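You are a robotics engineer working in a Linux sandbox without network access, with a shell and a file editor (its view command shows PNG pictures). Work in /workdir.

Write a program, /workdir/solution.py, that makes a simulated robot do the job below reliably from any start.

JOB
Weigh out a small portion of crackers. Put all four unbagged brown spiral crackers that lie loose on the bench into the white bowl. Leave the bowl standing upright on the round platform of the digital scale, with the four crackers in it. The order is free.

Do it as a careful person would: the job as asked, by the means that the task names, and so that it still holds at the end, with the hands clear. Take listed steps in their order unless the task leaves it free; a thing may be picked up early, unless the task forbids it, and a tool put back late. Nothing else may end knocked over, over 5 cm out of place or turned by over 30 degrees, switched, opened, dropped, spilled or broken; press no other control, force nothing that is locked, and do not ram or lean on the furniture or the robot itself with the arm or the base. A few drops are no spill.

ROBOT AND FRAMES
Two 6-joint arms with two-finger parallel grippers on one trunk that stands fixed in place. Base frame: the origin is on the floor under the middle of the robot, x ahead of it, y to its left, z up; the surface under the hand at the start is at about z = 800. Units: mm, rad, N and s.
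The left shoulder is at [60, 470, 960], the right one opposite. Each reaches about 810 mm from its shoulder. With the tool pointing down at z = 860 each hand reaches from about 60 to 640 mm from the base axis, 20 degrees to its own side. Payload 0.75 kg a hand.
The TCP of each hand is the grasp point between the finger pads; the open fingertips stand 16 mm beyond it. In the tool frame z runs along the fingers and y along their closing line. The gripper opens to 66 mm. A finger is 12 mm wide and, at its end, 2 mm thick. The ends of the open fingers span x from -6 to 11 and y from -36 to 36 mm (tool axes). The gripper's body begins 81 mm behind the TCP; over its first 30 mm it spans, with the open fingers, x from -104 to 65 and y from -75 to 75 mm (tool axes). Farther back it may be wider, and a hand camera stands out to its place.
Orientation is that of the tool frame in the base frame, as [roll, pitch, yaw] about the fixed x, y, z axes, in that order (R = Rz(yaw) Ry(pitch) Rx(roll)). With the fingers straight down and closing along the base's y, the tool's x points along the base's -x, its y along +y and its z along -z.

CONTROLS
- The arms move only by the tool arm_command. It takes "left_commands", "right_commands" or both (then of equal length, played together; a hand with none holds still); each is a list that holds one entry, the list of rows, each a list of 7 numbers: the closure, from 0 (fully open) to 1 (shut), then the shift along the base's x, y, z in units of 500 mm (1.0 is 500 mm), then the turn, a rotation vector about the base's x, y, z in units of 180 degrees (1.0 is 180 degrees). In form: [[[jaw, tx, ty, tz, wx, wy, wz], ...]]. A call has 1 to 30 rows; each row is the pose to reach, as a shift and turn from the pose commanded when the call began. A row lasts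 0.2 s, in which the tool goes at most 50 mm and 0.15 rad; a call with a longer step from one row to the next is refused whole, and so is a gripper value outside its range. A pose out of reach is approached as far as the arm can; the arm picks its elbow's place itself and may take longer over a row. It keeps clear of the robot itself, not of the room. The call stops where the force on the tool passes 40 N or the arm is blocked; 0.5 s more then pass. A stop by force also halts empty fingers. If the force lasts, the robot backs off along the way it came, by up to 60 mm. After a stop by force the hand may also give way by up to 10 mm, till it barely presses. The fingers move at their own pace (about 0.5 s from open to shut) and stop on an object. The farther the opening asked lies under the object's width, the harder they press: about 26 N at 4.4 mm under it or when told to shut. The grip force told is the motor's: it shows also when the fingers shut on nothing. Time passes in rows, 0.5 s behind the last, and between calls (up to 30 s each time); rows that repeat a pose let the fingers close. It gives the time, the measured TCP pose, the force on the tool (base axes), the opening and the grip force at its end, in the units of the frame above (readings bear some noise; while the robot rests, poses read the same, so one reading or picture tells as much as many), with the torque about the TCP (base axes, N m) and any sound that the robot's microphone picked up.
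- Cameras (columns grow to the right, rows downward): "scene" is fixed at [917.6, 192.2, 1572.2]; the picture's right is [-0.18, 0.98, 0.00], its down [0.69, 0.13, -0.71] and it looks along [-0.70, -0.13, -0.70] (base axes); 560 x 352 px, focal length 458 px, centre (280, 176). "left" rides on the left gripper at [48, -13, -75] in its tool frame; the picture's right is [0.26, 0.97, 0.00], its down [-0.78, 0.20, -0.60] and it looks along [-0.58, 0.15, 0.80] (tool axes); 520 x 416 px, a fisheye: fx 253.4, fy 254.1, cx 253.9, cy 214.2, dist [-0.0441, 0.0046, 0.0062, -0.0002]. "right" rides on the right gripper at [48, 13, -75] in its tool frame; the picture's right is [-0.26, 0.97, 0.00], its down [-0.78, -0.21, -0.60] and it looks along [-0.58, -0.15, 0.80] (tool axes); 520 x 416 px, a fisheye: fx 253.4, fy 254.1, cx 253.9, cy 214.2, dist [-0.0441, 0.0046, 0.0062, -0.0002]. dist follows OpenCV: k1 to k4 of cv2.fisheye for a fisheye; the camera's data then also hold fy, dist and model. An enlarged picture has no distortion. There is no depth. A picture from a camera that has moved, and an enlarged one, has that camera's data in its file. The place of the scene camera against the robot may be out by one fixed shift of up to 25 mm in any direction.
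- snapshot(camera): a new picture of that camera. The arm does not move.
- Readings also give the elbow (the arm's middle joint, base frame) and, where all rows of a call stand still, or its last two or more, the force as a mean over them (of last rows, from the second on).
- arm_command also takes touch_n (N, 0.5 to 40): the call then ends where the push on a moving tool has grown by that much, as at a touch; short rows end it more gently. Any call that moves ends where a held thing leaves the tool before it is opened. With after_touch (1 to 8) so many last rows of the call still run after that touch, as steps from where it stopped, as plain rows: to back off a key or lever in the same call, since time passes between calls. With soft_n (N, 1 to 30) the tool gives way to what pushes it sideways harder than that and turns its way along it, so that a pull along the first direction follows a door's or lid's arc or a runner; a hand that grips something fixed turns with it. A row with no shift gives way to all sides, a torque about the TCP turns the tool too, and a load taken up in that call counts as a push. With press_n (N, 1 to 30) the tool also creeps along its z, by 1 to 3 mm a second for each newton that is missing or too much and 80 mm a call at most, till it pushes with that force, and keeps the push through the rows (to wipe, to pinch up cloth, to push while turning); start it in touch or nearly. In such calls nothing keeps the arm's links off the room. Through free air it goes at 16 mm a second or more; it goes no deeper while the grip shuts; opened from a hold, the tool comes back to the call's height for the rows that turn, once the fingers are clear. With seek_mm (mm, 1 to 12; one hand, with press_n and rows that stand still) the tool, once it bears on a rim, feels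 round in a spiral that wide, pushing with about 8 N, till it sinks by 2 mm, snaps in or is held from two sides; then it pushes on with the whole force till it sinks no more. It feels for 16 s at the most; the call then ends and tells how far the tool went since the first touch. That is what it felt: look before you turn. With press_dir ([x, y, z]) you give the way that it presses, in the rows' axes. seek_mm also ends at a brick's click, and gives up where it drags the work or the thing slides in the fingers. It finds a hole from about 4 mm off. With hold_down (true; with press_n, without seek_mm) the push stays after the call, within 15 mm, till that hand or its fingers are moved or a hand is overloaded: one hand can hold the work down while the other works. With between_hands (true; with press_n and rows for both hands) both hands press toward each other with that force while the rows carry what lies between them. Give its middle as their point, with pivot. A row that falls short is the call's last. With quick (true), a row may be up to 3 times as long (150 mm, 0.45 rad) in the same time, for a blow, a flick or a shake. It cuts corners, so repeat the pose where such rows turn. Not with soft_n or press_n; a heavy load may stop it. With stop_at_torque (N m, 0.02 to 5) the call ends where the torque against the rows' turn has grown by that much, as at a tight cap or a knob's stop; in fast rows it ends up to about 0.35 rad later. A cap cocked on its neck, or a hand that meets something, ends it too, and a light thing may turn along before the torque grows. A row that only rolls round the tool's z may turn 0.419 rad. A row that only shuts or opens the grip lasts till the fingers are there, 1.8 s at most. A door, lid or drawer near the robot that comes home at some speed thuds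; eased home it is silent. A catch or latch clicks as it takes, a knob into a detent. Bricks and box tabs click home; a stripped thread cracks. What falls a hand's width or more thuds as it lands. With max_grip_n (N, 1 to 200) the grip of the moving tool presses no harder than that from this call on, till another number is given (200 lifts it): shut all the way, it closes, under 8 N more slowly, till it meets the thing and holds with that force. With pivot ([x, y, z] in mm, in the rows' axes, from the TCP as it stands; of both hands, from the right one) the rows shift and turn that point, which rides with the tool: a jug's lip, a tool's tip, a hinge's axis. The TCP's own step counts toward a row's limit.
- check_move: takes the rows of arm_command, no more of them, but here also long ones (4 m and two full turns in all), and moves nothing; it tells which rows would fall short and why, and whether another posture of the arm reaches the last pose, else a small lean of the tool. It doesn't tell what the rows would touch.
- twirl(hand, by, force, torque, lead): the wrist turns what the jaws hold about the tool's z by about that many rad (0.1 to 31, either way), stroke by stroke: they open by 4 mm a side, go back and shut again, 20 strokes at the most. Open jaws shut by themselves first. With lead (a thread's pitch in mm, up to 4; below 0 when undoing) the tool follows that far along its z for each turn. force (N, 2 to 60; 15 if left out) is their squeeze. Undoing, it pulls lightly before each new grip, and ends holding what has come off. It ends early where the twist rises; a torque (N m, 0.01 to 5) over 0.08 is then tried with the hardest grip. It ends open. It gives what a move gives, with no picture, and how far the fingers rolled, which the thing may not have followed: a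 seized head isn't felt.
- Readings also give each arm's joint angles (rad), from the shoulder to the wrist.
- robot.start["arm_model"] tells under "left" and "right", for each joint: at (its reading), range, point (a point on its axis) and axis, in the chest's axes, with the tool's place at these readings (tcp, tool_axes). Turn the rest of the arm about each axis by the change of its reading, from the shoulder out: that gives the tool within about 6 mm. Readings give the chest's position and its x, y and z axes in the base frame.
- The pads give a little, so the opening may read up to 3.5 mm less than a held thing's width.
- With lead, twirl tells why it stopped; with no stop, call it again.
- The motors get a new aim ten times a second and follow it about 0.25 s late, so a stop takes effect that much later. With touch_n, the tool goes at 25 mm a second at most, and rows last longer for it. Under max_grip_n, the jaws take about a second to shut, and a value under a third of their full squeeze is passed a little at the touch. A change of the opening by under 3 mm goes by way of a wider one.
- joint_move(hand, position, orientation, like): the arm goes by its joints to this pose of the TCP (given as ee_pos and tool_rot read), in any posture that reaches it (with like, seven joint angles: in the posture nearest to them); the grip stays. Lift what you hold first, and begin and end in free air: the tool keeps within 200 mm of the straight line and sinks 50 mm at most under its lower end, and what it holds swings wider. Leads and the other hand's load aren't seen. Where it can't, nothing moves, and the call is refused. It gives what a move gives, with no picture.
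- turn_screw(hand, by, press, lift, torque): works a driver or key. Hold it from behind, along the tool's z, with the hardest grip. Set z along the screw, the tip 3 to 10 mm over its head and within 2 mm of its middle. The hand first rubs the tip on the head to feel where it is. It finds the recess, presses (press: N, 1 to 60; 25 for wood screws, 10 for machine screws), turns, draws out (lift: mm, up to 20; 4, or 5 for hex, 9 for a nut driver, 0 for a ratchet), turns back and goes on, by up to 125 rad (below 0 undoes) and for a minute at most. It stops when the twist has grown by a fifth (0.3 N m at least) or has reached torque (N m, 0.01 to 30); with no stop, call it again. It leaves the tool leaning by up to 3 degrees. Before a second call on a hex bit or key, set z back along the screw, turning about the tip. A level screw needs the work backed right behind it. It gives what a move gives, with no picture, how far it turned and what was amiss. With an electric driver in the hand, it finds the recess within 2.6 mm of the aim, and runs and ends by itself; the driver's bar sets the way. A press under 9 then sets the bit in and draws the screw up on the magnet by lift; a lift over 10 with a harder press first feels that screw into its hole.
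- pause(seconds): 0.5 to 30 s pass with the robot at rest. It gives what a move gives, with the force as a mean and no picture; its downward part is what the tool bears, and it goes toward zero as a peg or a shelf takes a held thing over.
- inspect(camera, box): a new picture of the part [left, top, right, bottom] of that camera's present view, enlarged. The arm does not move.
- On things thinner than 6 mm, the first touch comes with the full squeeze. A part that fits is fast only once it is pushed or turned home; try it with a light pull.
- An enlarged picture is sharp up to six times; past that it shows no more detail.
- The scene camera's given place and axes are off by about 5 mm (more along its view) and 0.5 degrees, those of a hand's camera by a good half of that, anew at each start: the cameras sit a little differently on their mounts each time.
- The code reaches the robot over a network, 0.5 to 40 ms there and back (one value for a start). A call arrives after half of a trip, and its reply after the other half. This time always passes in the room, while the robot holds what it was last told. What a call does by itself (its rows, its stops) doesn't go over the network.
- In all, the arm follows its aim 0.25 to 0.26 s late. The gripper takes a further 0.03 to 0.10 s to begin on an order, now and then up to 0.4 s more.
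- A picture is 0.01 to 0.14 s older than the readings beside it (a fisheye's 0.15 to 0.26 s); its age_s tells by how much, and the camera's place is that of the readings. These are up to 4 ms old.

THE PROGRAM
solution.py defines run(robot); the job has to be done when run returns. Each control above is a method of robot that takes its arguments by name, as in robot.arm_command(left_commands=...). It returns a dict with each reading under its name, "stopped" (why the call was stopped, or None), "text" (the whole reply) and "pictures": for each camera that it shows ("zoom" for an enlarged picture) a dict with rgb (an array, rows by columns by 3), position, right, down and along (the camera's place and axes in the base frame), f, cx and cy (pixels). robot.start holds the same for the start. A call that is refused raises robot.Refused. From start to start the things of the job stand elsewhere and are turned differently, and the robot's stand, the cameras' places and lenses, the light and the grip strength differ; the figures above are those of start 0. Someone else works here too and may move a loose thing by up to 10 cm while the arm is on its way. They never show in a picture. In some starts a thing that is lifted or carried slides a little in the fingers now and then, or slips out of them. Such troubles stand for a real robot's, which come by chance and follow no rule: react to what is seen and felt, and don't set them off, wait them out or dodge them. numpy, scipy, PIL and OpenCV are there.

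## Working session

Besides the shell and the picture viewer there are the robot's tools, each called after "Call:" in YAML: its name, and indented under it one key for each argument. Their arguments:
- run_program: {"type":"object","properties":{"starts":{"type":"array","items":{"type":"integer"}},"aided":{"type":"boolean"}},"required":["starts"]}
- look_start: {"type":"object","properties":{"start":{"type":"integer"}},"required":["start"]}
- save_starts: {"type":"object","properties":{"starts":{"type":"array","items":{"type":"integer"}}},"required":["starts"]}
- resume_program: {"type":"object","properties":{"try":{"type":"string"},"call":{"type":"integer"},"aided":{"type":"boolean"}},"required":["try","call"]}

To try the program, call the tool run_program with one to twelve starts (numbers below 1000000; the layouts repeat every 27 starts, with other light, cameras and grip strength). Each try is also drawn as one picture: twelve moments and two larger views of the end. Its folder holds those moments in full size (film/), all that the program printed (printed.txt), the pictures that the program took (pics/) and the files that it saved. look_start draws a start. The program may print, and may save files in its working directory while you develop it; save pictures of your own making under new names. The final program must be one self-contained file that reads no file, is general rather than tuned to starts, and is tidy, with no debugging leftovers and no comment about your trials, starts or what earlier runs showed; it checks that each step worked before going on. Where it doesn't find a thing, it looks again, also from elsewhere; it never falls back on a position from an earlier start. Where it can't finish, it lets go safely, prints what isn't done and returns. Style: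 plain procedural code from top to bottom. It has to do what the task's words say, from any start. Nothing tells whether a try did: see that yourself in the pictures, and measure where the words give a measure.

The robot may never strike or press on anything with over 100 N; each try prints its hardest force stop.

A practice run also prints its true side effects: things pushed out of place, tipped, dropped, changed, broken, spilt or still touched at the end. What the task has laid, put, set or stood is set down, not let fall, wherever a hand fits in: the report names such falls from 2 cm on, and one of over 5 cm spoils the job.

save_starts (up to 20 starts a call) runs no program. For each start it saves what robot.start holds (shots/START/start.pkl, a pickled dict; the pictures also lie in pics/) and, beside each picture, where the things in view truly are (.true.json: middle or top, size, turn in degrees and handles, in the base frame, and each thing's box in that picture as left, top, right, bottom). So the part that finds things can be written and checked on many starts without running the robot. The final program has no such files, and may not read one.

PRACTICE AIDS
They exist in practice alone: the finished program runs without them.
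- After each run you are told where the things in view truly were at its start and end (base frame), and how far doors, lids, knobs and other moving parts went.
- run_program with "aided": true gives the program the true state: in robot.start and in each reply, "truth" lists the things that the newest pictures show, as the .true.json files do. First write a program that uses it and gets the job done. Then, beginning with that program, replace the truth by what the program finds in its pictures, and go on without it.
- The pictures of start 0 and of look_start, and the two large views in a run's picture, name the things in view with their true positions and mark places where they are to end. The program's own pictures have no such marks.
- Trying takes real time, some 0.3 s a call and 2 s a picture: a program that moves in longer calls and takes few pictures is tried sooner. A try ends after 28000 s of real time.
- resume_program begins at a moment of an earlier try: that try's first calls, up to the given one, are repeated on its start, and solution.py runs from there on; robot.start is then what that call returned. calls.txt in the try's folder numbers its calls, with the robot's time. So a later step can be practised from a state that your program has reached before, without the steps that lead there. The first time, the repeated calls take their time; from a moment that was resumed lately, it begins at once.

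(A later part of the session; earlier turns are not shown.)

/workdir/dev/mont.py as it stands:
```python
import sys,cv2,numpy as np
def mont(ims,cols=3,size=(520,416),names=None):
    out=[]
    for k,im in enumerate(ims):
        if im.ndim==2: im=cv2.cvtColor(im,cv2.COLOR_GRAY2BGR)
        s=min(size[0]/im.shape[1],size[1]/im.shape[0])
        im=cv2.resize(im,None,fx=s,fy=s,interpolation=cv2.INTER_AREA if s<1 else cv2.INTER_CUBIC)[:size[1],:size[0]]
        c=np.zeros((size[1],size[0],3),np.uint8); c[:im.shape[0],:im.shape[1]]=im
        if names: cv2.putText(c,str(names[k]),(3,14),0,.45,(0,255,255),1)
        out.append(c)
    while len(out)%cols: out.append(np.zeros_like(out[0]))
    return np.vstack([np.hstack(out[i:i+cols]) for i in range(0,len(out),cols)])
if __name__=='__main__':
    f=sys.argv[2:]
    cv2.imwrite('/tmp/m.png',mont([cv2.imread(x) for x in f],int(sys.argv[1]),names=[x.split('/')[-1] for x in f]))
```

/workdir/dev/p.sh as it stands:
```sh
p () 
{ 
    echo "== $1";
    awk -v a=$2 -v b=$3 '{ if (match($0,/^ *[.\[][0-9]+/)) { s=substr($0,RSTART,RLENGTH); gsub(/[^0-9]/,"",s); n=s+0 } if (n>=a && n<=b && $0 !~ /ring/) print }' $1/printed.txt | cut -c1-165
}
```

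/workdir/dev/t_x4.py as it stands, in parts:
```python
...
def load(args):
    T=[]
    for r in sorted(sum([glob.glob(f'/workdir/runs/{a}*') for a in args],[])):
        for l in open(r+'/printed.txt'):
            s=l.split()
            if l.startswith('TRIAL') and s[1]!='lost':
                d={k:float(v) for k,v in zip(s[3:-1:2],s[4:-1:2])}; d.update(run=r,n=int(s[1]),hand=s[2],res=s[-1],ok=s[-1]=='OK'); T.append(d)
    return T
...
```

```bash
cd /workdir/runs; . ../dev/p.sh; p 029_start24 58 70 | cut -c1-190; echo ......; p 029_start24 168 188 | cut -c1-190; echo .....; p 029_start24 333 445 | cut -c1-190 | grep -v "ring\|look "
```

```text
== 029_start24
    .58 r true [ 384.6 -151.4  817.8] [ 0.9  2.8 -1.1] lag [-3.2 -4.   2.1] [-0.1  0.2 -0.2] F [2.  2.9 8.5] gap 50.4 2.1
    .59 r true [ 384.6 -151.5  817.9] [ 0.9  2.8 -1.2] lag [-4.5 -5.4 -3.7] [-0.5  0.8 -0.4] F [6.6 5.6 2.2] gap 50.2 1.1
    .60 r true [ 384.6 -151.5  817.9] [ 0.9  2.8 -1.2] lag [-4.8 -5.6 -5. ] [-0.7  0.9 -0.4] F [ 6.7  5.9 -1.6] gap 49.5 0.0
    .61 r true [ 384.7 -151.4  818.1] [ 1.   2.8 -0.9] lag [-4.7 -5.5 -4.8] [-0.6  0.8 -0.1] F [ 6.6  6.  -0.9] gap 38.5 2.1
    .62 r true [ 384.7 -151.4  818.2] [ 1.   2.8 -0.9] lag [-4.7 -5.5 -4.7] [-0.6  0.8 -0.1] F [6.4 5.8 0.1] gap 38.5 1.7
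    .63 r true [ 384.7 -151.1  818.4] [ 1.   2.7 -0.9] lag [-5.2 -5.7 -6.8] [-0.8  0.9 -0.1] F [-3.9 -4.3 -2.1] gap 38.5 3.0
    .64 r true [ 384.5 -151.4  831.4] [ 1.   2.7 -0.9] lag [ -5.4  -6.  -13.4] [-0.8  0.9 -0.1] F [ 4.5  3.7 -8.2] gap 38.5 2.1
    .65 r true [ 383.4 -152.   836.8] [ 0.9  2.8 -0.9] lag [ -6.7  -6.9 -14.5] [-0.9  1.  -0.1] F [-0.6 -1.5 -9.4] gap 38.5 2.2
[65 t=84.5] lay_in_bowl right
   release right [367.6 -79.1 886.2] [-0.   0.  44.4] [352.8 -31.9 880.2] [-0.   0.  44.4] [343.8  -3.3 829.2] [-0.   0.  44.4] 0.2
Setback: stopped in row 4 (right hand): the held thing left the tool; the commanded pose is now the measured one
[66 t=86.7] recover
[66 t=86.7] let_go right 22
    .67 r true [ 384.9 -149.7  887.3] [ 1.   2.7 -0.6] lag [0.  0.  0.1] [0. 0. 0.] F [-3.2 -3.4 -0.9] gap 42.9 0.1
    .68 r true [ 389.8 -150.6  972.6] [-0.2  4.  -0.4] lag [  0.8   0.6 -15. ] [-1.2  1.5  0. ] F [ 0.   0.  -9.1] gap 42.9 0.0
    .69 r true [ 390.1 -150.5  974.8] [-0.   3.9 -0.4] lag [  1.1   0.7 -12.8] [-1.1  1.4  0. ] F [ 0.4  0.9 -8.1] gap 66.0 0.1
    .70 r true [ 388.5 -148.4 1005.7] [ -1.2   2.8 101.3] lag [  3.6   1.5 -10.4] [-1.2  2.8 -0.3] F [-2.3 -4.2 -8.1] gap 66.0 0.0
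      TRUTH [('spiral', [310, -154, 802], 0)]
......
== 029_start24
    .168 r true [ 251.9 -183.2  818.2] [ -2.6  -1.4 129.8] lag [ 1.4  0.4 11.1] [ 0.   1.4 -0. ] F [ 0.5 -0.2 15.6] gap 55.0 1.6
    .169 r true [ 251.8 -183.   818.3] [ -2.8  -1.7 130. ] lag [-0.2 -2.   4.3] [-1.1  1.7  0.3] F [-1.  -3.8  6.2] gap 55.2 2.0
    .170 r true [ 251.4 -182.5  818.4] [ -2.6  -1.5 130. ] lag [-1.3 -2.6  1.2] [-1.3  2.2  0.3] F [-1.6 -2.3 -1.6] gap 54.6 0.1
    .171 r true [ 251.9 -182.3  818.7] [ -2.6  -1.6 129.8] lag [-0.8 -2.4  1.5] [-1.4  2.1  0.1] F [-0.3 -1.2 -0.7] gap 44.9 3.1
    .172 r true [ 252.1 -182.4  818.9] [ -2.5  -1.6 129.8] lag [-0.6 -2.5  1.7] [-1.3  2.   0.1] F [ 0.5 -0.4  0. ] gap 44.9 3.8
    .173 r true [ 252.4 -181.3  819. ] [ -2.4  -1.8 129.8] lag [-0.7 -2.   0.1] [-1.4  2.   0.1] F [ 3.1  5.8 -0.4] gap 44.9 3.9
    .174 r true [ 252.5 -181.2  819.1] [ -2.3  -1.8 129.8] lag [-0.9 -2.4 -1.2] [-1.5  2.1  0.1] F [ 1.   1.7 -2.8] gap 44.9 3.1
    .175 r true [ 251.3 -184.   833.1] [ -2.9  -1.5 129.8] lag [-2.  -5.3 -6.5] [-2.1  2.4  0.1] F [ -0.7  -1.6 -11.1] gap 44.9 4.5
    .176 r true [ 252.3 -181.5  838.9] [ -2.3  -1.8 129.9] lag [-2.2 -5.7 -5.9] [-2.1  2.4  0.1] F [-1.8 -1.2 -9.7] gap 44.9 3.5
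[176 t=248.8] lay_in_bowl right
   release right [ 300.3 -119.9  885.7] [-1.3  4.4 16.4] [309.5 -71.3 879.7] [-1.3  4.4 16.4] [315.  -41.8 832.2] [-1.3  4.4 16.4] 0.5
    .177 r true [ 253.7 -179.3  886.4] [ -2.2  -1.8 130.2] lag [-0.7 -3.8 -5.6] [-2.1  2.4  0.3] F [ 1.   1.1 -9.8] gap 44.9 4.1
    .178 r true [ 299.  -119.2  895. ] [ 2.1  1.2 20. ] lag [-0.7 -1.1  4.6] [ 0.4 -0.1  0.6] F [ -7.9 -10.8   0.4] gap 44.9 4.4
    .179 r true [ 300.6 -116.9  894.6] [ 1.9  1.4 16.4] lag [-0.4 -0.5  4.2] [ 0.2 -0.1  0.2] F [ -8.9 -11.1  -0.3] gap 44.9 3.8
      TRUTH [('spiral', [295, -122, 879], 3)]
  [180] look right err [0.9 1.2 3.3] [-1.6  2.1  1.2] links 77 11
   confirm False [313.8 -42.1 800. ]
    .181 r true [314.3 -41.8 949.1] [ -0.9   1.4 116.6] lag [ 1.2 -0.   3.4] [-0.5  1.6 -0.4] F [-10.2 -19.1  -4.8] gap 44.9 4.3
      TRUTH [('spiral', [319, -51, 933], 4)]
  [182] look right err [0.4 1.3 3.7] [-2.2  2.7  0.8] links 77 11
   release right [299.2 -76.8 885.7] [-0.2  4.6  2.5] [319.7 -31.7 879.7] [-0.2  4.6  2.5] [332.2  -4.4 832.2] [-0.2  4.6  2.5] 0.5
Setback: stopped in row 14 (right hand): the held thing left the tool; the commanded pose is now the measured one
[183 t=263.8] recover
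[183 t=263.8] let_go right 22
    .184 r true [303.4 -63.1 936.2] [-0.8  3.  49.7] lag [-0.1 -0.1  0.9] [0. 0. 0.] F [ -8.  -13.2  -3.9] gap 56.8 0.0
    .185 r true [ 308.8  -59.  1035.1] [-0.6  2.7 49.9] lag [ 0.6  3.  -0.6] [ 0.2 -0.2  0.1] F [-10.8 -17.7  -9.3] gap 56.8 0.1
    .186 r true [ 308.9  -59.2 1037.3] [-0.5  2.8 49.9] lag [0.7 2.8 1.6] [ 0.3 -0.1 -0. ] F [-11.5 -17.8  -9.7] gap 65.8 0.0
    .187 r true [ 307.2  -59.2 1005.6] [-1.9  0.4  2.1] lag [  3.4   3.3 -10.3] [-1.9  0.3  0.4] F [12.3 21.9  5.8] gap 65.8 0.2
      TRUTH [('spiral', [301, -79, 803], 180)]
  [188] look right err [0.7 1.1 3.8] [-3.3  2.1  1.4] links 66 4
   things bowl [340.6   1.  800. ] plat [431.4 171.  836. ] loose [300.  -74.3 802.5] [ 323.  -202.1  802.5] [251.5 372.8 802.5] [1751, 1522]
   option [300.  -74.3 802.5] [340.6   1.  800. ] 7.0 right
   option [300.  -74.3 802.5] [431.4 171.  836. ] 7.5 left
   option [300.  -74.3 802.5] [340.6   1.  800. ] 7.0 right
[188 t=271.6] fetch_cracker right [300.  -74.3 802.5]
.....
== 029_start24
    .333 l true [ 431.1  172.3 1033.3] [ -0.    2.1 -95.5] lag [1.1 2.2 2.6] [0.  1.8 0.7] F [-17.5  14.6  -9.4] gap 66.0 0.2
      TRUTH [('spiral', [429, 163, 842], 0), ('weighi', [432, 168, 864], 0), ('spiral', [430, 163, 852], 0), ('spiral', [439, 166, 847], 180)]
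   things bowl [434.5 168.  836. ] plat [430.  169.7 836. ] loose [251.5 372.8 802.5] []
   brown 2204
   option [251.5 372.8 802.5] [434.5 168.  836. ] 5.3 left
   option [251.5 372.8 802.5] [434.5 168.  836. ] 5.3 left
[334 t=481.7] fetch_cracker left [251.5 372.8 802.5]
    .335 l true [254.  374.  960.5] [ -0.    1.7 -84.3] lag [ 0.5 -0.1  3. ] [-0.2  1.9  0.1] F [ 9.4 -6.5  4. ] gap 66.0 0.1
   things bowl [434.5 168.  836. ] plat [430.  169.7 836. ] loose [251.5 370.7 802.5] [1608]
   cracker (array([251.5, 370.7, 802.5]), 1608)
   grasp [250.8 372.2 816.1] [-2.8  0.7 75.7] 2.7 49
[336 t=485.6] pick_cracker left [251.6 370.7 802.5] [250.8 372.2 816.   -0.1   0.    1.3] 48.82
    .337 l true [252.6 376.1 922.1] [-2.5 -0.8 35.4] lag [ 1.  1. 10.] [-0.5 -1.1  0. ] F [ 1.6 -0.5  8.3] gap 66.0 0.0
    .338 l true [251.9 376.2 905.9] [-2.4 -0.8 75.5] lag [0.9 0.6 9.3] [ 0.3 -1.3 -0. ] F [ 2.4 -0.7  7.6] gap 66.0 0.0
    .339 l true [250.8 373.5 870.3] [-2.7  0.7 75.8] lag [ 0.1 -0.7  8.7] [ 0.4 -1.4  0.1] F [ 0.8 -2.8  8.2] gap 49.1 0.1
   cracker (array([251.2, 370.5, 802.5]), 1639)
    .341 l true [252.3 374.1 844.4] [-2.6  0.8 76. ] lag [1.5 0.  9.1] [ 0.5 -1.3  0.4] F [ 2.  -1.5  7.8] gap 49.1 0.1
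   cracker (array([251.5, 371.1, 802.5]), 1697)
[342 t=496.8] touch_down left [250.8 372.6 816.   -0.1   0.    1.3]
    .343 l true [250.6 373.2 830.9] [-2.9  1.  75.7] lag [1.3 0.6 9. ] [ 0.4 -1.1  0.4] F [ 2.7 -2.7  7.5] gap 49.1 0.0
    .344 l true [251.6 373.1 824.6] [-2.9  0.5 75.8] lag [2.2 1.1 9.5] [ 0.2 -1.3  0.4] F [ 3.7 -1.6  9.1] gap 49.1 0.1
    .345 l true [251.2 373.  823.3] [-3.   0.6 75.7] lag [1.8 1.  9.7] [ 0.2 -1.2  0.4] F [ 3.  -1.4  7.8] gap 49.1 0.0
    .346 l true [251.5 373.  821.7] [-3.   0.6 75.7] lag [2.  1.  9.6] [ 0.2 -1.2  0.4] F [ 1.7 -1.1  7.5] gap 49.1 0.0
    .347 l true [251.6 373.2 820.3] [-3.   0.5 75.7] lag [2.1 1.2 9.7] [ 0.2 -1.3  0.4] F [ 2.5 -2.   7.8] gap 49.1 0.1
    .348 l true [251.2 373.2 818.5] [-3.   0.6 75.7] lag [1.7 1.2 9.4] [ 0.2 -1.2  0.4] F [ 1.  -1.2  7.5] gap 49.1 0.1
    .349 l true [251.6 373.3 818. ] [-2.9  0.5 75.6] lag [ 2.1  1.3 10.4] [ 0.2 -1.3  0.3] F [ 1.  -0.3 13.1] gap 49.1 0.3
    .350 l true [251.8 373.4 818. ] [-3.   0.4 75.6] lag [ 2.4  1.4 11.9] [ 0.2 -1.4  0.3] F [ 1.7  0.3 23.7] gap 49.5 1.6
   touch [1.1 0.8 2. ] [-0.2 -0.3 -0.1]
    .351 l true [251.9 373.4 817.9] [-3.   0.4 75.6] lag [ 2.4  1.4 11.8] [ 0.2 -1.4  0.3] F [ 1.5  0.4 25.9] gap 49.5 1.1
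    .352 l true [251.8 373.3 818. ] [-3.   0.4 75.6] lag [-0.5  2.6  7.7] [ 0.6 -0.3  0.3] F [3.8 1.2 7. ] gap 49.5 1.3
    .353 l true [251.8 373.2 818. ] [-2.9  0.3 75.6] lag [-1.9  3.1  5.5] [0.9 0.1 0.3] F [4.  1.1 5. ] gap 49.5 1.2
    .354 l true [252.4 373.  818. ] [-3.   0.1 75.6] lag [-2.3  3.3  4. ] [1.  0.3 0.4] F [ 4.2 -1.6 -3.7] gap 49.3 0.9
    .355 l true [253.  373.1 818. ] [-3.1  0.  75.6] lag [-1.7  3.4  4. ] [0.9 0.2 0.4] F [ 2.6 -0.3 -2.5] gap 40.7 4.4
    .356 l true [253.2 373.  818.3] [-3.1  0.  75.5] lag [-1.5  3.3  4.2] [0.9 0.2 0.2] F [ 2.7  0.4 -0.4] gap 40.7 3.4
    .357 l true [253.2 373.  818.3] [-3.  -0.  75.6] lag [-2.1  3.6  3.4] [1.1 0.4 0.4] F [ 1.2  0.7 -4.1] gap 40.7 3.8
    .358 l true [252.  373.5 836.3] [-3.  -0.2 75.5] lag [-3.2  4.   1.6] [1.1 0.2 0.3] F [ 3.1  0.1 -8.8] gap 40.7 4.1
[358 t=516.5] lay_in_bowl left
   release left [394.8 236.2 921.7] [-0.3  4.6  4.1] [420.3 193.8 915.7] [-0.3  4.6  4.1] [435.8 168.1 875.2] [-0.3  4.6  4.1] 0.3
Setback: stopped in row 7 (left hand): the held thing left the tool; the commanded pose is now the measured one
[359 t=518.6] recover
[359 t=518.6] let_go left 22
    .360 l true [303.  322.2 837.8] [-2.6  1.  50. ] lag [-0.6  1.6  0.3] [ 0.1 -0.2  0.3] F [ 3.1 -0.4  0.1] gap 52.4 0.1
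    .361 l true [302.5 330.4 935.1] [-2.5  1.3 50.6] lag [-2.1  3.3 -2.7] [0.1 0.4 0.5] F [ -1.2   1.5 -10.9] gap 52.4 0.1
    .362 l true [303.2 330.7 935.6] [-2.4  1.1 50.6] lag [-1.5  3.6 -2.2] [0.2 0.2 0.5] F [ 0.2  0.5 -8.7] gap 66.0 0.0
    .363 l true [ 305.7  322.9 1009.9] [ -0.9   2.7 -30.1] lag [ 1.1  2.  -5.5] [-0.7  2.5  1.2] F [-0.6  0.6 -9.6] gap 66.0 0.1
      TRUTH [('spiral', [289, 325, 803], 0)]
   things bowl [432.4 168.  836. ] plat [430.  169.7 836. ] loose [292.4 322.7 802.5] [1613]
   option [292.4 322.7 802.5] [432.4 168.  836. ] 2.9 left
   option [292.4 322.7 802.5] [432.4 168.  836. ] 2.9 left
[364 t=528.5] fetch_cracker left [292.4 322.7 802.5]
    .365 l true [294.6 323.4 961.8] [ -1.2   1.4 -31.6] lag [2.1 0.9 3.2] [-1.2  1.4  0.8] F [ 7.7 -3.5  4.9] gap 66.0 0.0
   things bowl [432.4 168.  836. ] plat [430.  169.7 836. ] loose [292.3 322.6 802.5] [1637]
   cracker (array([292.3, 322.6, 802.5]), 1637)
   grasp [288.9 316.  816.1] [   2.7   -0.8 -106.9] 0.5 49
[366 t=531.0] pick_cracker left [292.4 322.6 802.5] [288.9 316.  816.    0.1  -0.   -1.9] 48.89
    .367 l true [290.5 312.6 903.9] [   2.7    1.1 -105.8] lag [2.  0.9 7.7] [-0.   1.7  1.1] F [ 2.  -0.4  6.3] gap 66.0 0.1
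    .368 l true [287.8 313.  870.8] [   2.9   -0.7 -107.2] lag [1.8 0.9 7.5] [0.2 1.8 0.9] F [ 2.6 -0.8  6.9] gap 49.1 0.1
   cracker (array([293. , 323.3, 802.5]), 1759)
    .370 l true [288.7 314.9 844.4] [   3.    -0.7 -106.9] lag [1.3 0.6 7.9] [0.4 1.9 0.8] F [ 2.8 -3.8  7.4] gap 49.1 0.0
   cracker (array([293.4, 323.3, 802.5]), 1825)
[371 t=538.8] touch_down left [289.9 316.7 816.    0.1  -0.   -1.9]
    .372 l true [290.1 316.4 830.2] [   2.5   -1.4 -107.1] lag [1.4 0.3 7.1] [0.2 1.4 0.6] F [ 2.  -2.3  6.6] gap 49.1 0.1
    .373 l true [289.1 317.1 822.6] [   2.9   -0.6 -107.1] lag [0.6 0.7 5.8] [0.3 1.6 0.4] F [-2.6  1.6  3.5] gap 49.1 0.0
    .374 l true [288.8 317.3 821. ] [   3.1   -0.4 -106.9] lag [0.3 1.  5.7] [0.5 1.8 0.6] F [ 0.1 -1.5  6. ] gap 49.1 0.1
    .375 l true [288.6 317.5 819.2] [   3.1   -0.3 -106.9] lag [0.1 1.2 5.4] [0.6 1.9 0.6] F [-2.1  0.3  5.3] gap 49.1 0.1
    .376 l true [289.4 317.5 818.8] [   3.    -0.3 -106.7] lag [0.9 1.2 6.5] [0.5 1.9 0.8] F [-1.1 -1.2  5.7] gap 49.1 0.0
    .377 l true [289.6 317.7 818.5] [   3.1   -0.3 -106.7] lag [1.1 1.3 7.7] [0.5 1.9 0.8] F [-3.3  2.  11.1] gap 48.6 0.0
   touch [-0.3  1.   2.4] [0.3 0.5 0.2]
    .378 l true [289.6 317.6 818.5] [   3.    -0.5 -106.7] lag [1.1 1.3 7.7] [0.4 1.7 0.8] F [-4.   1.5 11.3] gap 48.4 0.1
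    .379 l true [289.8 317.6 818.4] [   3.    -0.4 -106.7] lag [-0.9  2.7  2.9] [0.9 2.6 0.7] F [ 2.1 -2.9  4. ] gap 48.4 0.1
    .380 l true [289.7 317.5 818.3] [   2.9   -0.4 -106.7] lag [-1.6  3.2  1.3] [1.  2.9 0.7] F [ 6.  -5.5  1.6] gap 48.4 0.1
    .381 l true [290.  317.2 818.4] [   2.6   -0.7 -106.6] lag [-1.2  2.8  1.4] [0.7 2.5 0.8] F [ 6.4 -6.5  0.9] gap 40.7 2.1
    .382 l true [289.9 317.2 818.4] [   2.6   -0.7 -106.6] lag [-1.3  2.9  1.4] [0.7 2.5 0.8] F [ 6.  -6.8  0.5] gap 40.7 2.1
    .383 l true [290.  317.1 818.4] [   2.6   -0.7 -106.6] lag [-1.9  3.2 -0.1] [0.9 2.8 0.8] F [ 1.5 -1.6 -3.6] gap 40.5 2.2
    .384 l true [288.  319.3 835.1] [   3.    -0.3 -106.7] lag [-4.   5.2 -3.6] [1.4 3.2 0.7] F [ -2.6   0.7 -10.9] gap 40.5 1.9
[384 t=555.4] lay_in_bowl left
   release left [392.9 236.3 921.7] [-0.3  4.6  3.9] [418.3 193.8 915.7] [-0.3  4.6  3.9] [433.7 168.1 875.2] [-0.3  4.6  3.9] 0.3
    .385 l true [309.3 302.5 840.9] [  1.2  -0.5 -87.5] lag [-1.6  3.2  2.1] [0.2 2.2 0.1] F [-11.    5.5   0.2] gap 40.5 1.7
Setback: stopped in row 6 (left hand): the held thing left the tool; the commanded pose is now the measured one
[386 t=558.8] recover
[386 t=558.8] let_go left 22
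    .387 l true [308.8 303.6 903.8] [  1.7   0.1 -87.2] lag [-0.3  0.6 -1.7] [ 0.1 -0.1 -0.1] F [ 3.3 -1.9  5.7] gap 54.8 0.1
    .388 l true [307.5 304.4 991.6] [  2.8   1.6 -86.9] lag [ -1.8   3.  -12.1] [1.1 1.6 0.3] F [  0.    0.6 -10. ] gap 54.8 0.0
    .389 l true [307.6 303.2 992.8] [  2.8   1.4 -87.1] lag [ -1.7   1.8 -10.9] [1.1 1.3 0.1] F [ 0.2  1.4 -8.8] gap 65.8 0.0
    .390 l true [ 307.   303.2 1004.4] [ 1.4  1.3 22.9] lag [ -0.9   0.7 -11.6] [ 1.3  1.6 -0.4] F [ 0.3  0.8 -9.6] gap 65.8 0.0
    .391 l true [ 307.1  303.1 1004.8] [ 1.3  1.2 23.1] lag [ -0.8   0.6 -11.2] [ 1.2  1.4 -0.2] F [ 0.   0.8 -9.2] gap 65.8 0.0
      TRUTH [('spiral', [304, 291, 803], 0)]
   things bowl [432.8 166.3 836. ] plat [430.  169.7 836. ] loose [308.4 290.9 802.5] [1601]
   option [308.4 290.9 802.5] [432.8 166.3 836. ] 3.7 left
   option [308.4 290.9 802.5] [432.8 166.3 836. ] 3.7 left
[392 t=569.4] fetch_cracker left [308.4 290.9 802.5]
    .393 l true [310.2 290.4 957.6] [ 0.4  0.  21.5] lag [ 1.8 -0.2 -1. ] [ 0.4 -0.   0. ] F [ 3.5 -0.5  6.7] gap 65.8 0.1
   things bowl [432.8 166.3 836. ] plat [430.  169.7 836. ] loose [308.6 290.7 802.5] [1630]
   cracker (array([308.6, 290.7, 802.5]), 1630)
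   grasp [315.9 286.2 816. ] [ -0.   -0.  -24.3] 1.7 49
[394 t=571.9] pick_cracker left [308.6 290.7 802.5] [315.9 286.2 816.    0.   -0.   -0.4] 49.48
    .395 l true [317.3 286.  895.5] [  0.4   0.4 -24.3] lag [ 0.1 -0.2 -0.7] [0.3 0.2 0.1] F [ 2.1 -2.   7.3] gap 65.8 0.1
    .396 l true [316.6 285.8 871.6] [ -0.1  -0.1 -24.4] lag [ 0.7 -0.4 -0.1] [0.2 0.  0.1] F [ 2.3 -2.4  7.2] gap 49.7 0.1
   cracker (array([309.6, 291. , 802.5]), 1752)
    .398 l true [316.4 285.8 843.8] [ -0.1   0.1 -24.3] lag [ 0.2 -1.1 -0.2] [0.1 0.2 0.1] F [ 2.5 -3.5  6.3] gap 49.7 0.0
   cracker (array([309.7, 291.4, 802.5]), 1822)
[399 t=578.5] touch_down left [317.  286.9 816.    0.   -0.   -0.4]
    .400 l true [317.4 288.3 830.5] [  0.1  -0.1 -24.7] lag [ 0.6  0.5 -0.8] [ 0.3  0.  -0.3] F [ 2.7 -2.1  6.1] gap 49.7 0.1
    .401 l true [316.8 287.6 824.2] [ -0.2  -0.1 -24.2] lag [ 0.5  1.2 -0.6] [ 0.  -0.1 -0.2] F [ 3.9 -2.7  7. ] gap 49.7 0.1
    .402 l true [316.1 288.1 822.4] [ -0.2  -0.1 -24.2] lag [-0.2  1.7 -0.9] [ 0.1 -0.1 -0.2] F [ 2.  -2.   5.9] gap 49.7 0.0
    .403 l true [315.8 288.3 820.6] [ -0.    0.1 -24.2] lag [-0.6  1.9 -1.1] [ 0.2  0.1 -0.2] F [0.3 0.2 5.5] gap 49.7 0.0
    .404 l true [315.9 288.  818.9] [ -0.1   0.  -24.2] lag [-0.4  1.6 -1.3] [ 0.1  0.  -0.2] F [ 1.2 -0.4  5.9] gap 49.7 0.1
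    .405 l true [316.  287.9 818.1] [ -0.1   0.  -24.2] lag [-0.3  1.5 -0.6] [ 0.1  0.  -0.2] F [ 0.1  0.7 12.1] gap 49.5 0.0
    .406 l true [316.  287.9 818. ] [ -0.2  -0.1 -24.2] lag [-0.3  1.5  0.8] [ 0.  -0.1 -0.2] F [-0.8  1.3 16.1] gap 49.5 0.1
   touch [-0.9  1.   2. ] [-0.2 -0.1  0.1]
    .407 l true [316.  287.9 818. ] [ -0.2  -0.1 -24.2] lag [-0.3  1.5  0.8] [ 0.  -0.1 -0.2] F [-0.9  1.7 17. ] gap 49.5 0.1
    .408 l true [316.  287.7 818.1] [ -0.1  -0.1 -24.3] lag [-2.6  2.9 -5.3] [ 0.8  0.8 -0.3] F [-0.5  1.7  6.1] gap 49.5 0.1
    .409 l true [315.9 287.7 818.1] [ -0.1  -0.1 -24.3] lag [-3.7  3.6 -8.2] [ 1.1  1.3 -0.3] F [ 3.4 -1.4  0.3] gap 49.5 0.0
    .410 l true [315.9 287.6 818.1] [ -0.2  -0.2 -24.1] lag [-3.7  3.5 -8.2] [ 1.   1.2 -0. ] F [ 3.7 -2.2 -0.9] gap 39.8 3.7
    .411 l true [315.9 287.6 818.2] [ -0.2  -0.2 -24.1] lag [-3.7  3.5 -8.1] [ 1.   1.2 -0. ] F [ 3.6 -2.1 -0.2] gap 39.8 3.4
    .412 l true [316.8 287.  818.4] [ -0.4  -0.4 -24.1] lag [-3.3  3.3 -9.3] [ 1.   1.1 -0. ] F [ 5.7 -3.5 -1.6] gap 39.8 3.6
    .413 l true [315.1 288.4 834.6] [ -0.1  -0.1 -23.9] lag [ -5.1   4.7 -12.8] [1.2 1.5 0.1] F [-1.5  2.3 -9.8] gap 39.8 4.3
[413 t=596.3] lay_in_bowl left
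   release left [393.4 234.7 921.7] [-0.3  4.6  3.8] [418.7 192.1 915.7] [-0.3  4.6  3.8] [434.1 166.4 875.2] [-0.3  4.6  3.8] 0.3
Setback: stopped in row 6 (left hand): the held thing left the tool; the commanded pose is now the measured one
[414 t=598.4] recover
[414 t=598.4] let_go left 22
    .415 l true [318.4 287.2 921.7] [ -0.2  -0.5 -23.8] lag [ 0.1  0.  -0.1] [ 0.1 -0.  -0. ] F [ 0.9 -0.4  1.2] gap 51.7 0.1
    .416 l true [ 318.8  287.4 1013.6] [  0.8   0.5 -23.6] lag [ 1.1 -0.7 -8.1] [1.  1.3 0. ] F [-0.8  0.2 -9.1] gap 51.7 0.0
    .417 l true [ 318.5  287.4 1015.8] [  0.6   0.1 -23.5] lag [ 0.8 -0.7 -5.9] [0.8 1.  0.2] F [ 3.8 -1.4 -4.2] gap 65.8 0.1
    .418 l true [ 319.5  287.9 1016.3] [ -0.3   0.6 -92.3] lag [0.4 0.2 0. ] [-0.3  0.6  0.1] F [-1.6 -0.6  1.3] gap 65.8 0.0
      TRUTH [('spiral', [315, 295, 803], 0)]
   things bowl [433.1 166.2 836. ] plat [430.  169.7 836. ] loose [321.1 294.4 802.5] [1632]
   option [321.1 294.4 802.5] [433.1 166.2 836. ] 4.4 left
   option [321.1 294.4 802.5] [433.1 166.2 836. ] 4.4 left
[419 t=607.1] fetch_cracker left [321.1 294.4 802.5]
    .420 l true [323.3 292.9 963.6] [ -0.4   0.4 -91.6] lag [ 2.  -1.2  5.1] [-0.4  0.4 -0.4] F [ 1.3 -1.3  7.1] gap 65.8 0.0
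   things bowl [434.6 166.3 836. ] plat [430.  169.7 836. ] loose [320.5 294.4 802.5] [1651]
   cracker (array([320.5, 294.4, 802.5]), 1651)
   grasp [326.4 291.7 816. ] [ -0.   -0.  -22.5] 3.1 52
   slide [325. 294. 821.] [ 0.   0.  -5.3] 3.6 [-6.7 34.4  0. ]
[421 t=609.4] pick_cracker left [320.5 294.4 802.5] [326.4 291.7 816.    0.   -0.   -0.4] 51.7
    .422 l true [326.3 291.1 898. ] [ -0.3  -0.2 -22.8] lag [0.6 0.1 2.3] [-0.2 -0.5 -0.2] F [-0.9  2.1  3.2] gap 65.8 0.1
    .423 l true [328.1 289.8 872.9] [ -0.1   0.2 -22.4] lag [ 2.3 -1.6  4.2] [-0.3 -0.4 -0.1] F [ 3.1 -1.2  5.3] gap 51.7 0.1
   cracker (array([320.5, 294.7, 802.5]), 1751)
    .425 l true [325.7 291.9 843.9] [ -0.1  -0.1 -22.6] lag [ 1.6 -1.5  4.3] [-0.5 -0.5 -0.2] F [ 2.6 -3.1  7.4] gap 51.7 0.1
   cracker (array([321. , 294.7, 802.5]), 1793)
[426 t=617.1] touch_down left [326.9 292.  816.    0.   -0.   -0.4]
    .427 l true [325.8 291.7 829.4] [  0.2   0.1 -22.2] lag [ 0.5 -1.8  2.8] [-0.3 -0.5  0.1] F [ 3.3 -3.   6.3] gap 51.7 0.1
    .428 l true [326.3 291.5 825. ] [  0.   -0.2 -22.6] lag [-0.  -2.4  3.8] [-0.3 -0.7  0.1] F [ 3.1 -2.7  6.4] gap 51.7 0.1
    .429 l true [326.4 291.9 822.8] [  0.   -0.1 -22.6] lag [ 0.1 -2.   3.1] [-0.3 -0.6  0.1] F [ 2.9 -2.5  6.6] gap 51.7 0.0
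    .430 l true [326.3 291.7 820.8] [  0.1  -0.  -22.6] lag [-0.  -2.2  2.6] [-0.2 -0.5  0.1] F [ 1.4 -2.1  5.8] gap 51.7 0.2
    .431 l true [326.1 292.  819.8] [  0.1  -0.  -22.6] lag [-0.2 -1.9  3.2] [-0.2 -0.5  0.1] F [ 1.1 -2.2  6.2] gap 51.7 0.0
    .432 l true [326.4 292.2 818.2] [  0.1  -0.1 -22.6] lag [ 0.1 -1.7  3.1] [-0.3 -0.6  0.1] F [ 2.7 -2.8  6.8] gap 51.7 0.1
    .433 l true [326.5 292.2 818.1] [  0.1  -0.1 -22.6] lag [ 0.2 -1.7  4.5] [-0.2 -0.6 -0. ] F [ 3.4 -3.5 13. ] gap 51.7 0.1
   touch [-0.3  0.2  2.1] [ 0.1 -0.1 -0.1]
    .434 l true [326.5 292.2 818.2] [  0.1  -0.2 -22.6] lag [ 0.2 -1.7  4.5] [-0.3 -0.7 -0. ] F [ 3.1 -3.  13.5] gap 51.7 0.1
    .435 l true [326.5 292.2 818.3] [ -0.2  -0.1 -22.6] lag [-2.3 -0.1 -1.7] [0.1 0.4 0.1] F [ 0.5 -4.   6.1] gap 51.5 0.0
    .436 l true [326.9 292.6 818.3] [  0.1  -0.2 -22.5] lag [-2.9  1.  -4.6] [0.6 0.7 0.2] F [ 3.1 -3.1 -1.5] gap 51.7 0.3
    .437 l true [327.4 292.7 818.2] [ -0.1  -0.4 -22.5] lag [-2.4  1.1 -4.7] [0.4 0.5 0.2] F [ 6.5 -5.1 -0.7] gap 40.9 3.2
    .438 l true [327.4 292.7 818.3] [ -0.1  -0.4 -22.5] lag [-2.4  1.1 -4.6] [0.4 0.5 0.2] F [ 6.7 -5.6 -0. ] gap 40.9 3.6
    .439 l true [327.4 292.6 818.3] [ -0.1  -0.4 -22.5] lag [-3.   1.4 -6.1] [0.5 0.7 0.2] F [ 2.1 -2.1 -4.8] gap 40.9 3.7
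    .440 l true [324.3 294.7 835.4] [  0.1   0.2 -22.5] lag [-6.2  3.5 -8.9] [0.9 1.3 0.2] F [ -3.1   1.2 -10.6] gap 40.9 3.8
[440 t=635.3] lay_in_bowl left
   release left [395.  234.6 921.7] [-0.3  4.6  3.9] [420.4 192.2 915.7] [-0.3  4.6  3.9] [435.8 166.4 875.2] [-0.3  4.6  3.9] 0.3
    .441 l true [327.9 293.1 921. ] [ -0.   -0.1 -22.7] lag [ -2.7   1.4 -10. ] [0.9 1.3 0.1] F [-0.3  1.  -8.8] gap 40.9 3.7
    .442 l true [396.7 236.  929.2] [-0.8  2.7  3.9] lag [ 0.2  2.9 -2.5] [ 0.4 -0.2 -0. ] F [-13.1   9.6  -3.8] gap 40.9 3.5
      TRUTH [('spiral', [385, 237, 914], 4)]
   confirm True [435.1 164.9 836. ]
    .444 l true [436.8 165.  885. ] [0.1 4.9 3.7] lag [ 0.5  3.3 -4.7] [ 0.8  0.1 -0.3] F [-14.9  11.6  -0.4] gap 40.9 3.2
    .445 l true [438.5 162.2 880.5] [-0.5  4.   4.2] lag [2.6 0.5 0.6] [ 0.6 -0.5 -0. ] F [ 5.2 -1.9  6.4] gap 40.9 3.6
[445 t=641.9] let_go left 10
```

```bash
cd /workdir/runs; grep -n "weighi\|things bowl\|ring 67\|confirm\|\] look" 029_start24/printed.txt | cut -c1-150 | sed -n 30,125p
```

```text
52:      ring 67.5 0.70 [343.8  -3.3 857. ]
53:   things bowl [343.8  -3.3 800. ] plat [432.  170.7 836. ] loose [ 381.9 -115.6  802.5] [ 250.7 -152.   802.5] [ 326.5 -203.7  802.5] [251.5 372.8
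60:  [23] look right err [0.7 0.5 3.6] [-1.5  2.3  2.2] links 17 4
63:  [25] look right err [0.7 0.7 3.6] [-1.1  2.2  2.1] links 14 0
85:  [42] look right err [0.8 1.2 3.7] [-1.4  2.1  1.6] links 30 5
86:      ring 67.5 0.39 [341.4  -1.7 857. ]
87:   things bowl [343.8  -3.3 800. ] plat [432.  170.7 836. ] loose [ 323.8 -203.8  802.5] [ 380.  -153.2  802.5] [ 250.7 -152.   802.5] [251.5 372.8
93:  [44] look right err [0.9 1.4 3.9] [-1.4  2.3  1.8] links 34 7
94:      ring 67.5 0.33 [341.2  -1.8 857. ]
95:   things bowl [343.8  -3.3 800. ] plat [432.  170.7 836. ] loose [ 323.5 -203.5  802.5] [ 379.5 -152.8  802.5] [ 250.7 -152.   802.5] [251.5 372.8
101:  [47] look right err [0.7 0.9 3.6] [-1.4  2.6  1.8] links 40 9
104:  [49] look right err [0.7 1.3 3.3] [-1.3  2.3  1.2] links 54 10
134:  [71] look right err [0.6 1.  3.7] [-2.4  2.6  1.9] links 23 6
135:      ring 67.5 0.82 [341.4  -0.4 857. ]
137:   things bowl [341.4  -0.4 800. ] plat [432.  170.7 836. ] loose [ 247.2 -151.8  802.5] [ 306.9 -152.   802.5] [ 322.8 -203.4  802.5] [251.5 372.
143:  [73] look right err [0.3 0.9 3.5] [-2.7  2.7  2.2] links 46 8
144:      ring 67.5 0.63 [340.9  -1.1 857. ]
145:   things bowl [340.9  -1.1 800. ] plat [432.  170.7 836. ] loose [ 306.7 -152.2  802.5] [ 322.9 -203.6  802.5] [ 247.2 -152.2  802.5] [251.5 372.
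152:  [76] look right err [0.3 1.7 3.3] [-1.7  1.6  1.2] links 52 7
155:  [78] look right err [-0.1  1.5  3.3] [-1.5  1.4  0.9] links 82 7
180:  [98] look right err [0.5 0.8 3.8] [-1.6  2.   1.7] links 67 10
181:      ring 67.5 0.46 [342.4  -1.3 857. ]
183:   things bowl [342.4  -1.3 800. ] plat [430.7 172.8 836. ] loose [ 248.  -152.6  802.5] [ 323.6 -204.1  802.5] [ 437.8 -132.9  802.5] [251.5 372.
189:  [100] look right err [0.3 0.9 3.8] [-0.9  2.2  2.1] links 66 11
190:      ring 67.5 0.42 [342.1  -1.5 857. ]
192:   things bowl [342.4  -1.3 800. ] plat [431.4 171.  836. ] loose [ 247.3 -152.7  802.5] [ 323.3 -204.5  802.5] [ 437.7 -133.2  802.5] [251.5 372.
198:  [103] look right err [0.4 1.1 3.5] [-0.4  0.6  1.3] links 48 0
201:  [105] look right err [0.9 1.4 3.1] [-0.5  1.   1.1] links 69 1
226:  [124] look right err [0.3 1.3 3.5] [-1.5  1.4  1.7] links 69 1
227:      ring 67.5 0.56 [341.1   1.3 857. ]
228:   confirm True [341.1   1.3 800. ]
238:  [131] look right err [0.5 1.5 3.9] [-3.5  2.7 -0.3] links 27 0
239:      ring 67.5 0.90 [338.8   2.7 857. ]
240:      ring 67.5 0.90 [340.2   2.3 857. ]
242:   things bowl [340.2   2.3 800. ] plat [431.4 171.  836. ] loose [ 247.3 -152.7  802.5] [ 323.3 -204.5  802.5] [251.5 372.8 802.5] []
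249:  [133] look right err [0.4 1.4 3.7] [-2.   3.3  2.3] links 32 10
250:      ring 67.5 0.48 [313.8 -42.1 857. ]
251:   things bowl [313.8 -42.1 800. ] plat [431.4 171.  836. ] loose [ 247.2 -151.6  802.5] [ 322.6 -202.7  802.5] [251.5 372.8 802.5] [1806, 1560]
258:  [136] look right err [0.4 1.6 3.3] [-1.4  2.1  1.8] links 32 6
261:  [138] look right err [0.  1.6 3. ] [-0.9  2.2  1.6] links 50 6
281:  [153] look right err [0.3 1.5 3.7] [-2.   3.   2.3] links 57 7
282:      ring 67.5 0.39 [341.2  -0.6 857. ]
283:   things bowl [313.8 -42.1 800. ] plat [431.4 171.  836. ] loose [ 256.8 -188.1  802.5] [ 323.  -202.8  802.5] [251.5 372.8 802.5] [1795, 1558]
289:  [155] look right err [0.2 1.4 3.6] [-2.1  3.3  2.3] links 51 9
290:      ring 67.5 0.40 [341.4  -1.  857. ]
291:   things bowl [313.8 -42.1 800. ] plat [431.4 171.  836. ] loose [ 256.8 -188.4  802.5] [ 323.  -203.1  802.5] [251.5 372.8 802.5] [1806, 1558]
297:  [158] look right err [-0.3  1.5  3.2] [-1.8  2.8  1.3] links 80 10
300:  [160] look right err [-0.4  1.9  3. ] [-1.7  2.3  1.7] links 77 11
326:  [180] look right err [0.9 1.2 3.3] [-1.6  2.1  1.2] links 77 11
327:      ring 67.5 0.23 [314.1 -25.7 857. ]
328:   confirm False [313.8 -42.1 800. ]
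331:  [182] look right err [0.4 1.3 3.7] [-2.2  2.7  0.8] links 77 11
332:      ring 67.5 0.46 [330.9  -4.5 857. ]
342:  [188] look right err [0.7 1.1 3.8] [-3.3  2.1  1.4] links 66 4
343:      ring 67.5 0.88 [340.6   1.  857. ]
345:   things bowl [340.6   1.  800. ] plat [431.4 171.  836. ] loose [300.  -74.3 802.5] [ 323.  -202.1  802.5] [251.5 372.8 802.5] [1751, 1522]
351:  [190] look right err [0.8 1.1 3.7] [-3.1  2.   1.5] links 53 6
352:      ring 67.5 0.86 [341.9   0.4 857. ]
353:   things bowl [341.9   0.4 800. ] plat [431.4 171.  836. ] loose [300.6 -71.8 802.5] [ 323.  -202.3  802.5] [251.5 372.8 802.5] [1997, 1530]
360:  [193] look right err [-0.5 -0.1  3.1] [-0.7  1.4  1.2] links 22 0
363:  [195] look right err [-0.4 -0.   2.8] [-0.9  1.2  0.9] links 37 0
388:      TRUTH [('spiral', [340, -3, 806], 0), ('weighi', [345, 0, 828], 0), ('spiral', [280, -115, 803], 180)]
389:  [216] look right err [0.8 1.1 3.7] [-2.8  2.3  1.7] links 87 6
390:      ring 67.5 0.80 [343.3   2.1 857. ]
391:   things bowl [343.3   2.1 800. ] plat [431.4 171.  836. ] loose [ 279.4 -109.2  802.5] [ 323.  -202.4  802.5] [251.5 372.8 802.5] [1826, 1544]
397:  [218] look right err [0.7 0.9 3.6] [-3.   2.3  1.8] links 114 1
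398:      ring 67.5 0.66 [342.7   1.4 857. ]
399:   things bowl [342.7   1.4 800. ] plat [431.4 171.  836. ] loose [ 279.5 -109.5  802.5] [ 323.  -202.4  802.5] [251.5 372.8 802.5] [1830]
405:  [221] look right err [0.1 1.2 3.4] [-1.6  2.5  1.8] links 46 0
408:  [223] look right err [0.1 1.3 3.3] [-1.8  2.6  1.5] links 57 1
434:  [243] look right err [-0.1  1.4  3.5] [-2.   3.   1.6] links 57 1
435:      ring 67.5 0.59 [343.5   5.7 857. ]
436:   confirm True [343.5   5.7 800. ]
447:  [251] look right err [0.5 0.6 4. ] [-3.1  2.3  1.6] links 75 6
448:      ring 67.5 0.90 [343.1   3.3 857. ]
449:      ring 67.5 0.89 [342.8   2.9 857. ]
451:   things bowl [342.8   2.9 800. ] plat [431.4 171.  836. ] loose [ 323.2 -202.2  802.5] [251.5 372.8 802.5] [1553]
458:  [253] look right err [1.  1.2 3.6] [-2.6  3.1  1. ] links 34 6
459:      ring 67.5 0.46 [342.3   0.6 857. ]
460:   things bowl [342.3   0.6 800. ] plat [431.4 171.  836. ] loose [ 323.4 -202.8  802.5] [251.5 372.8 802.5] [1539]
466:  [256] look right err [0.3 1.5 3.2] [-1.9  2.7  1.6] links 32 6
469:  [258] look right err [0.2 1.3 3.1] [-1.8  2.3  1.1] links 47 6
496:  [279] look right err [0.5 0.8 3.5] [-2.3  1.7  1.4] links 47 6
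497:      ring 67.5 0.50 [343.1   1.4 857. ]
498:   confirm True [343.1   1.4 800. ]
508:  [286] look right err [0.7 0.4 4. ] [-4.2  2.9  1.3] links 154 0
509:      ring 67.5 0.89 [342.6   3.  857. ]
510:      ring 67.5 0.88 [342.2   2.7 857. ]
512:   things bowl [342.2   2.7 800. ] plat [431.4 171.  836. ] loose [251.5 372.8 802.5] []
518:  [289] look left err [-0.5 -0.2  2.7] [ 1.3 -2.8  0.6] links 49 0
519:      ring 67.5 0.64 [343.6   0.4 857. ]
520:      ring 67.5 0.35 [408.1 187.5 893. ]
522:   things bowl [343.6   0.4 800. ] plat [430.  169.7 836. ] loose [251.5 372.8 802.5] []
526:  [291] look left err [-1.6 -0.3  2.6] [-2.  -4.2  2. ] links 35 0
527:      ring 67.5 0.91 [345.   -0.2 857. ]
528:      ring 67.5 0.92 [344.5  -0.6 857. ]
```

```bash
cd /workdir/dev; cat pic.py; python3 pic.py 3 029_start24:133 029_start24:180 029_start24:182; cat > t_ring.py <<'E'
import sys,re,pickle,numpy as np,glob
runs=sorted(sum([glob.glob(f'/workdir/runs/{a}*') for a in sys.argv[1:]],[]))
rows=[]
for r in runs:
    try: L=pickle.load(open(r+'/log.pkl','rb'))
    except Exception: continue
    txt=open(r+'/printed.txt').read().split('\n')
    B=[];b=None
    for k,a,R in L:
        for t in R.get('truth') or []:
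            if t['name']=='weighing bowl': b=np.array(t['centre'])
        B.append(b)
    n=0
    for l in txt:
        m=re.match(r' *\[(\d+)\] look',l)
        if m: n=int(m[1])
        m=re.match(r' *ring 67.5 (\S+) \[(.*)\]',l)
        if m and n>20 and B[n] is not None:
            p=np.array(m[2].split(),float)
            if abs(p[2]-29-B[n][2])<8: rows.append((float(m[1]),np.linalg.norm(p[:2]-B[n][:2]),r.split('/')[-1],n))
print(len(rows))
for x in sorted(rows,reverse=True):
    if x[1]>10 and x[0]>.36: print('%.2f %.0f %s %d'%x)
s=np.array([x[:2] for x in rows]); print(np.histogram(s[s[:,1]<10,0],np.arange(.25,1,.05)))
E
python3 t_ring.py 019 020 021 028 029
```

```text
import sys,pickle,cv2
sys.path.insert(0,'/workdir/dev')
from mont import mont
# pic.py COLS run:call ...
ims=[];names=[];cache={}
for a in sys.argv[2:]:
    if ':' in a: r,a=a.split(':')
    if r not in cache: cache[r]=pickle.load(open(f'/workdir/runs/{r}/log.pkl','rb'))
    P=cache[r][int(a)][2]['pictures']; ims.append(list(P.values())[0]['rgb'][...,::-1].copy()); names.append(f'{r}:{a}')
cv2.imwrite('/tmp/m.png',mont(ims,int(sys.argv[1]),names=names))
705
0.91 13 019_start3 118
0.91 12 019_start3 52
0.91 11 019_start3 52
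0.90 14 019_start3 122
0.90 14 019_start3 118
0.90 13 019_start3 122
0.88 11 021_start2 149
0.88 11 021_start2 149
0.86 11 019_start19 146
0.85 15 019_start3 126
0.85 11 019_start3 110
0.83 11 021_start2 141
0.83 11 019_start19 146
0.79 29 019_start3 360
0.78 28 019_start3 326
0.78 13 021_start2 223
0.77 14 019_start3 80
0.75 25 021_start1 217
0.73 21 029_start25 196
0.71 13 029_start18 234
0.71 13 021_start0 263
0.71 12 019_start3 202
0.71 12 019_start3 202
0.70 13 019_start22 243
0.70 10 021_start10 230
0.69 14 019_start19 138
0.69 13 028_start0 215
0.68 12 029_start4 303
0.67 12 021_start4 199
0.65 11 021_start13 229
0.64 22 019_start3 156
0.64 22 019_start3 156
0.64 16 019_start3 194
0.60 29 019_start3 236
0.60 29 019_start3 202
0.57 13 021_start8 207
0.56 17 019_start3 163
0.56 15 029_start20 201
0.56 10 019_start19 203
0.55 13 029_start15 209
0.55 11 021_start9 151
0.53 17 029_start16 196
0.52 11 021_start2 78
0.51 25 029_start23 222
0.49 11 029_start21 169
0.48 49 029_start24 133
0.48 14 029_start24 450
0.47 61 021_start0 120
0.47 17 019_start3 54
0.46 12 029_start24 182
0.45 11 021_start2 80
0.43 11 019_start22 173
0.42 26 029_start20 21
0.41 56 029_start16 123
0.39 59 021_start11 149
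0.38 73 019_start3 360
0.37 132 019_start3 360
0.37 11 021_start2 54
(array([  0,  18,  17,  11,  25,  40,  39,  20,  20,  19,  14,  60, 210,
       143]), array([0.25, 0.3 , 0.35, 0.4 , 0.45, 0.5 , 0.55, 0.6 , 0.65, 0.7 , 0.75,
       0.8 , 0.85, 0.9 , 0.95]))
```

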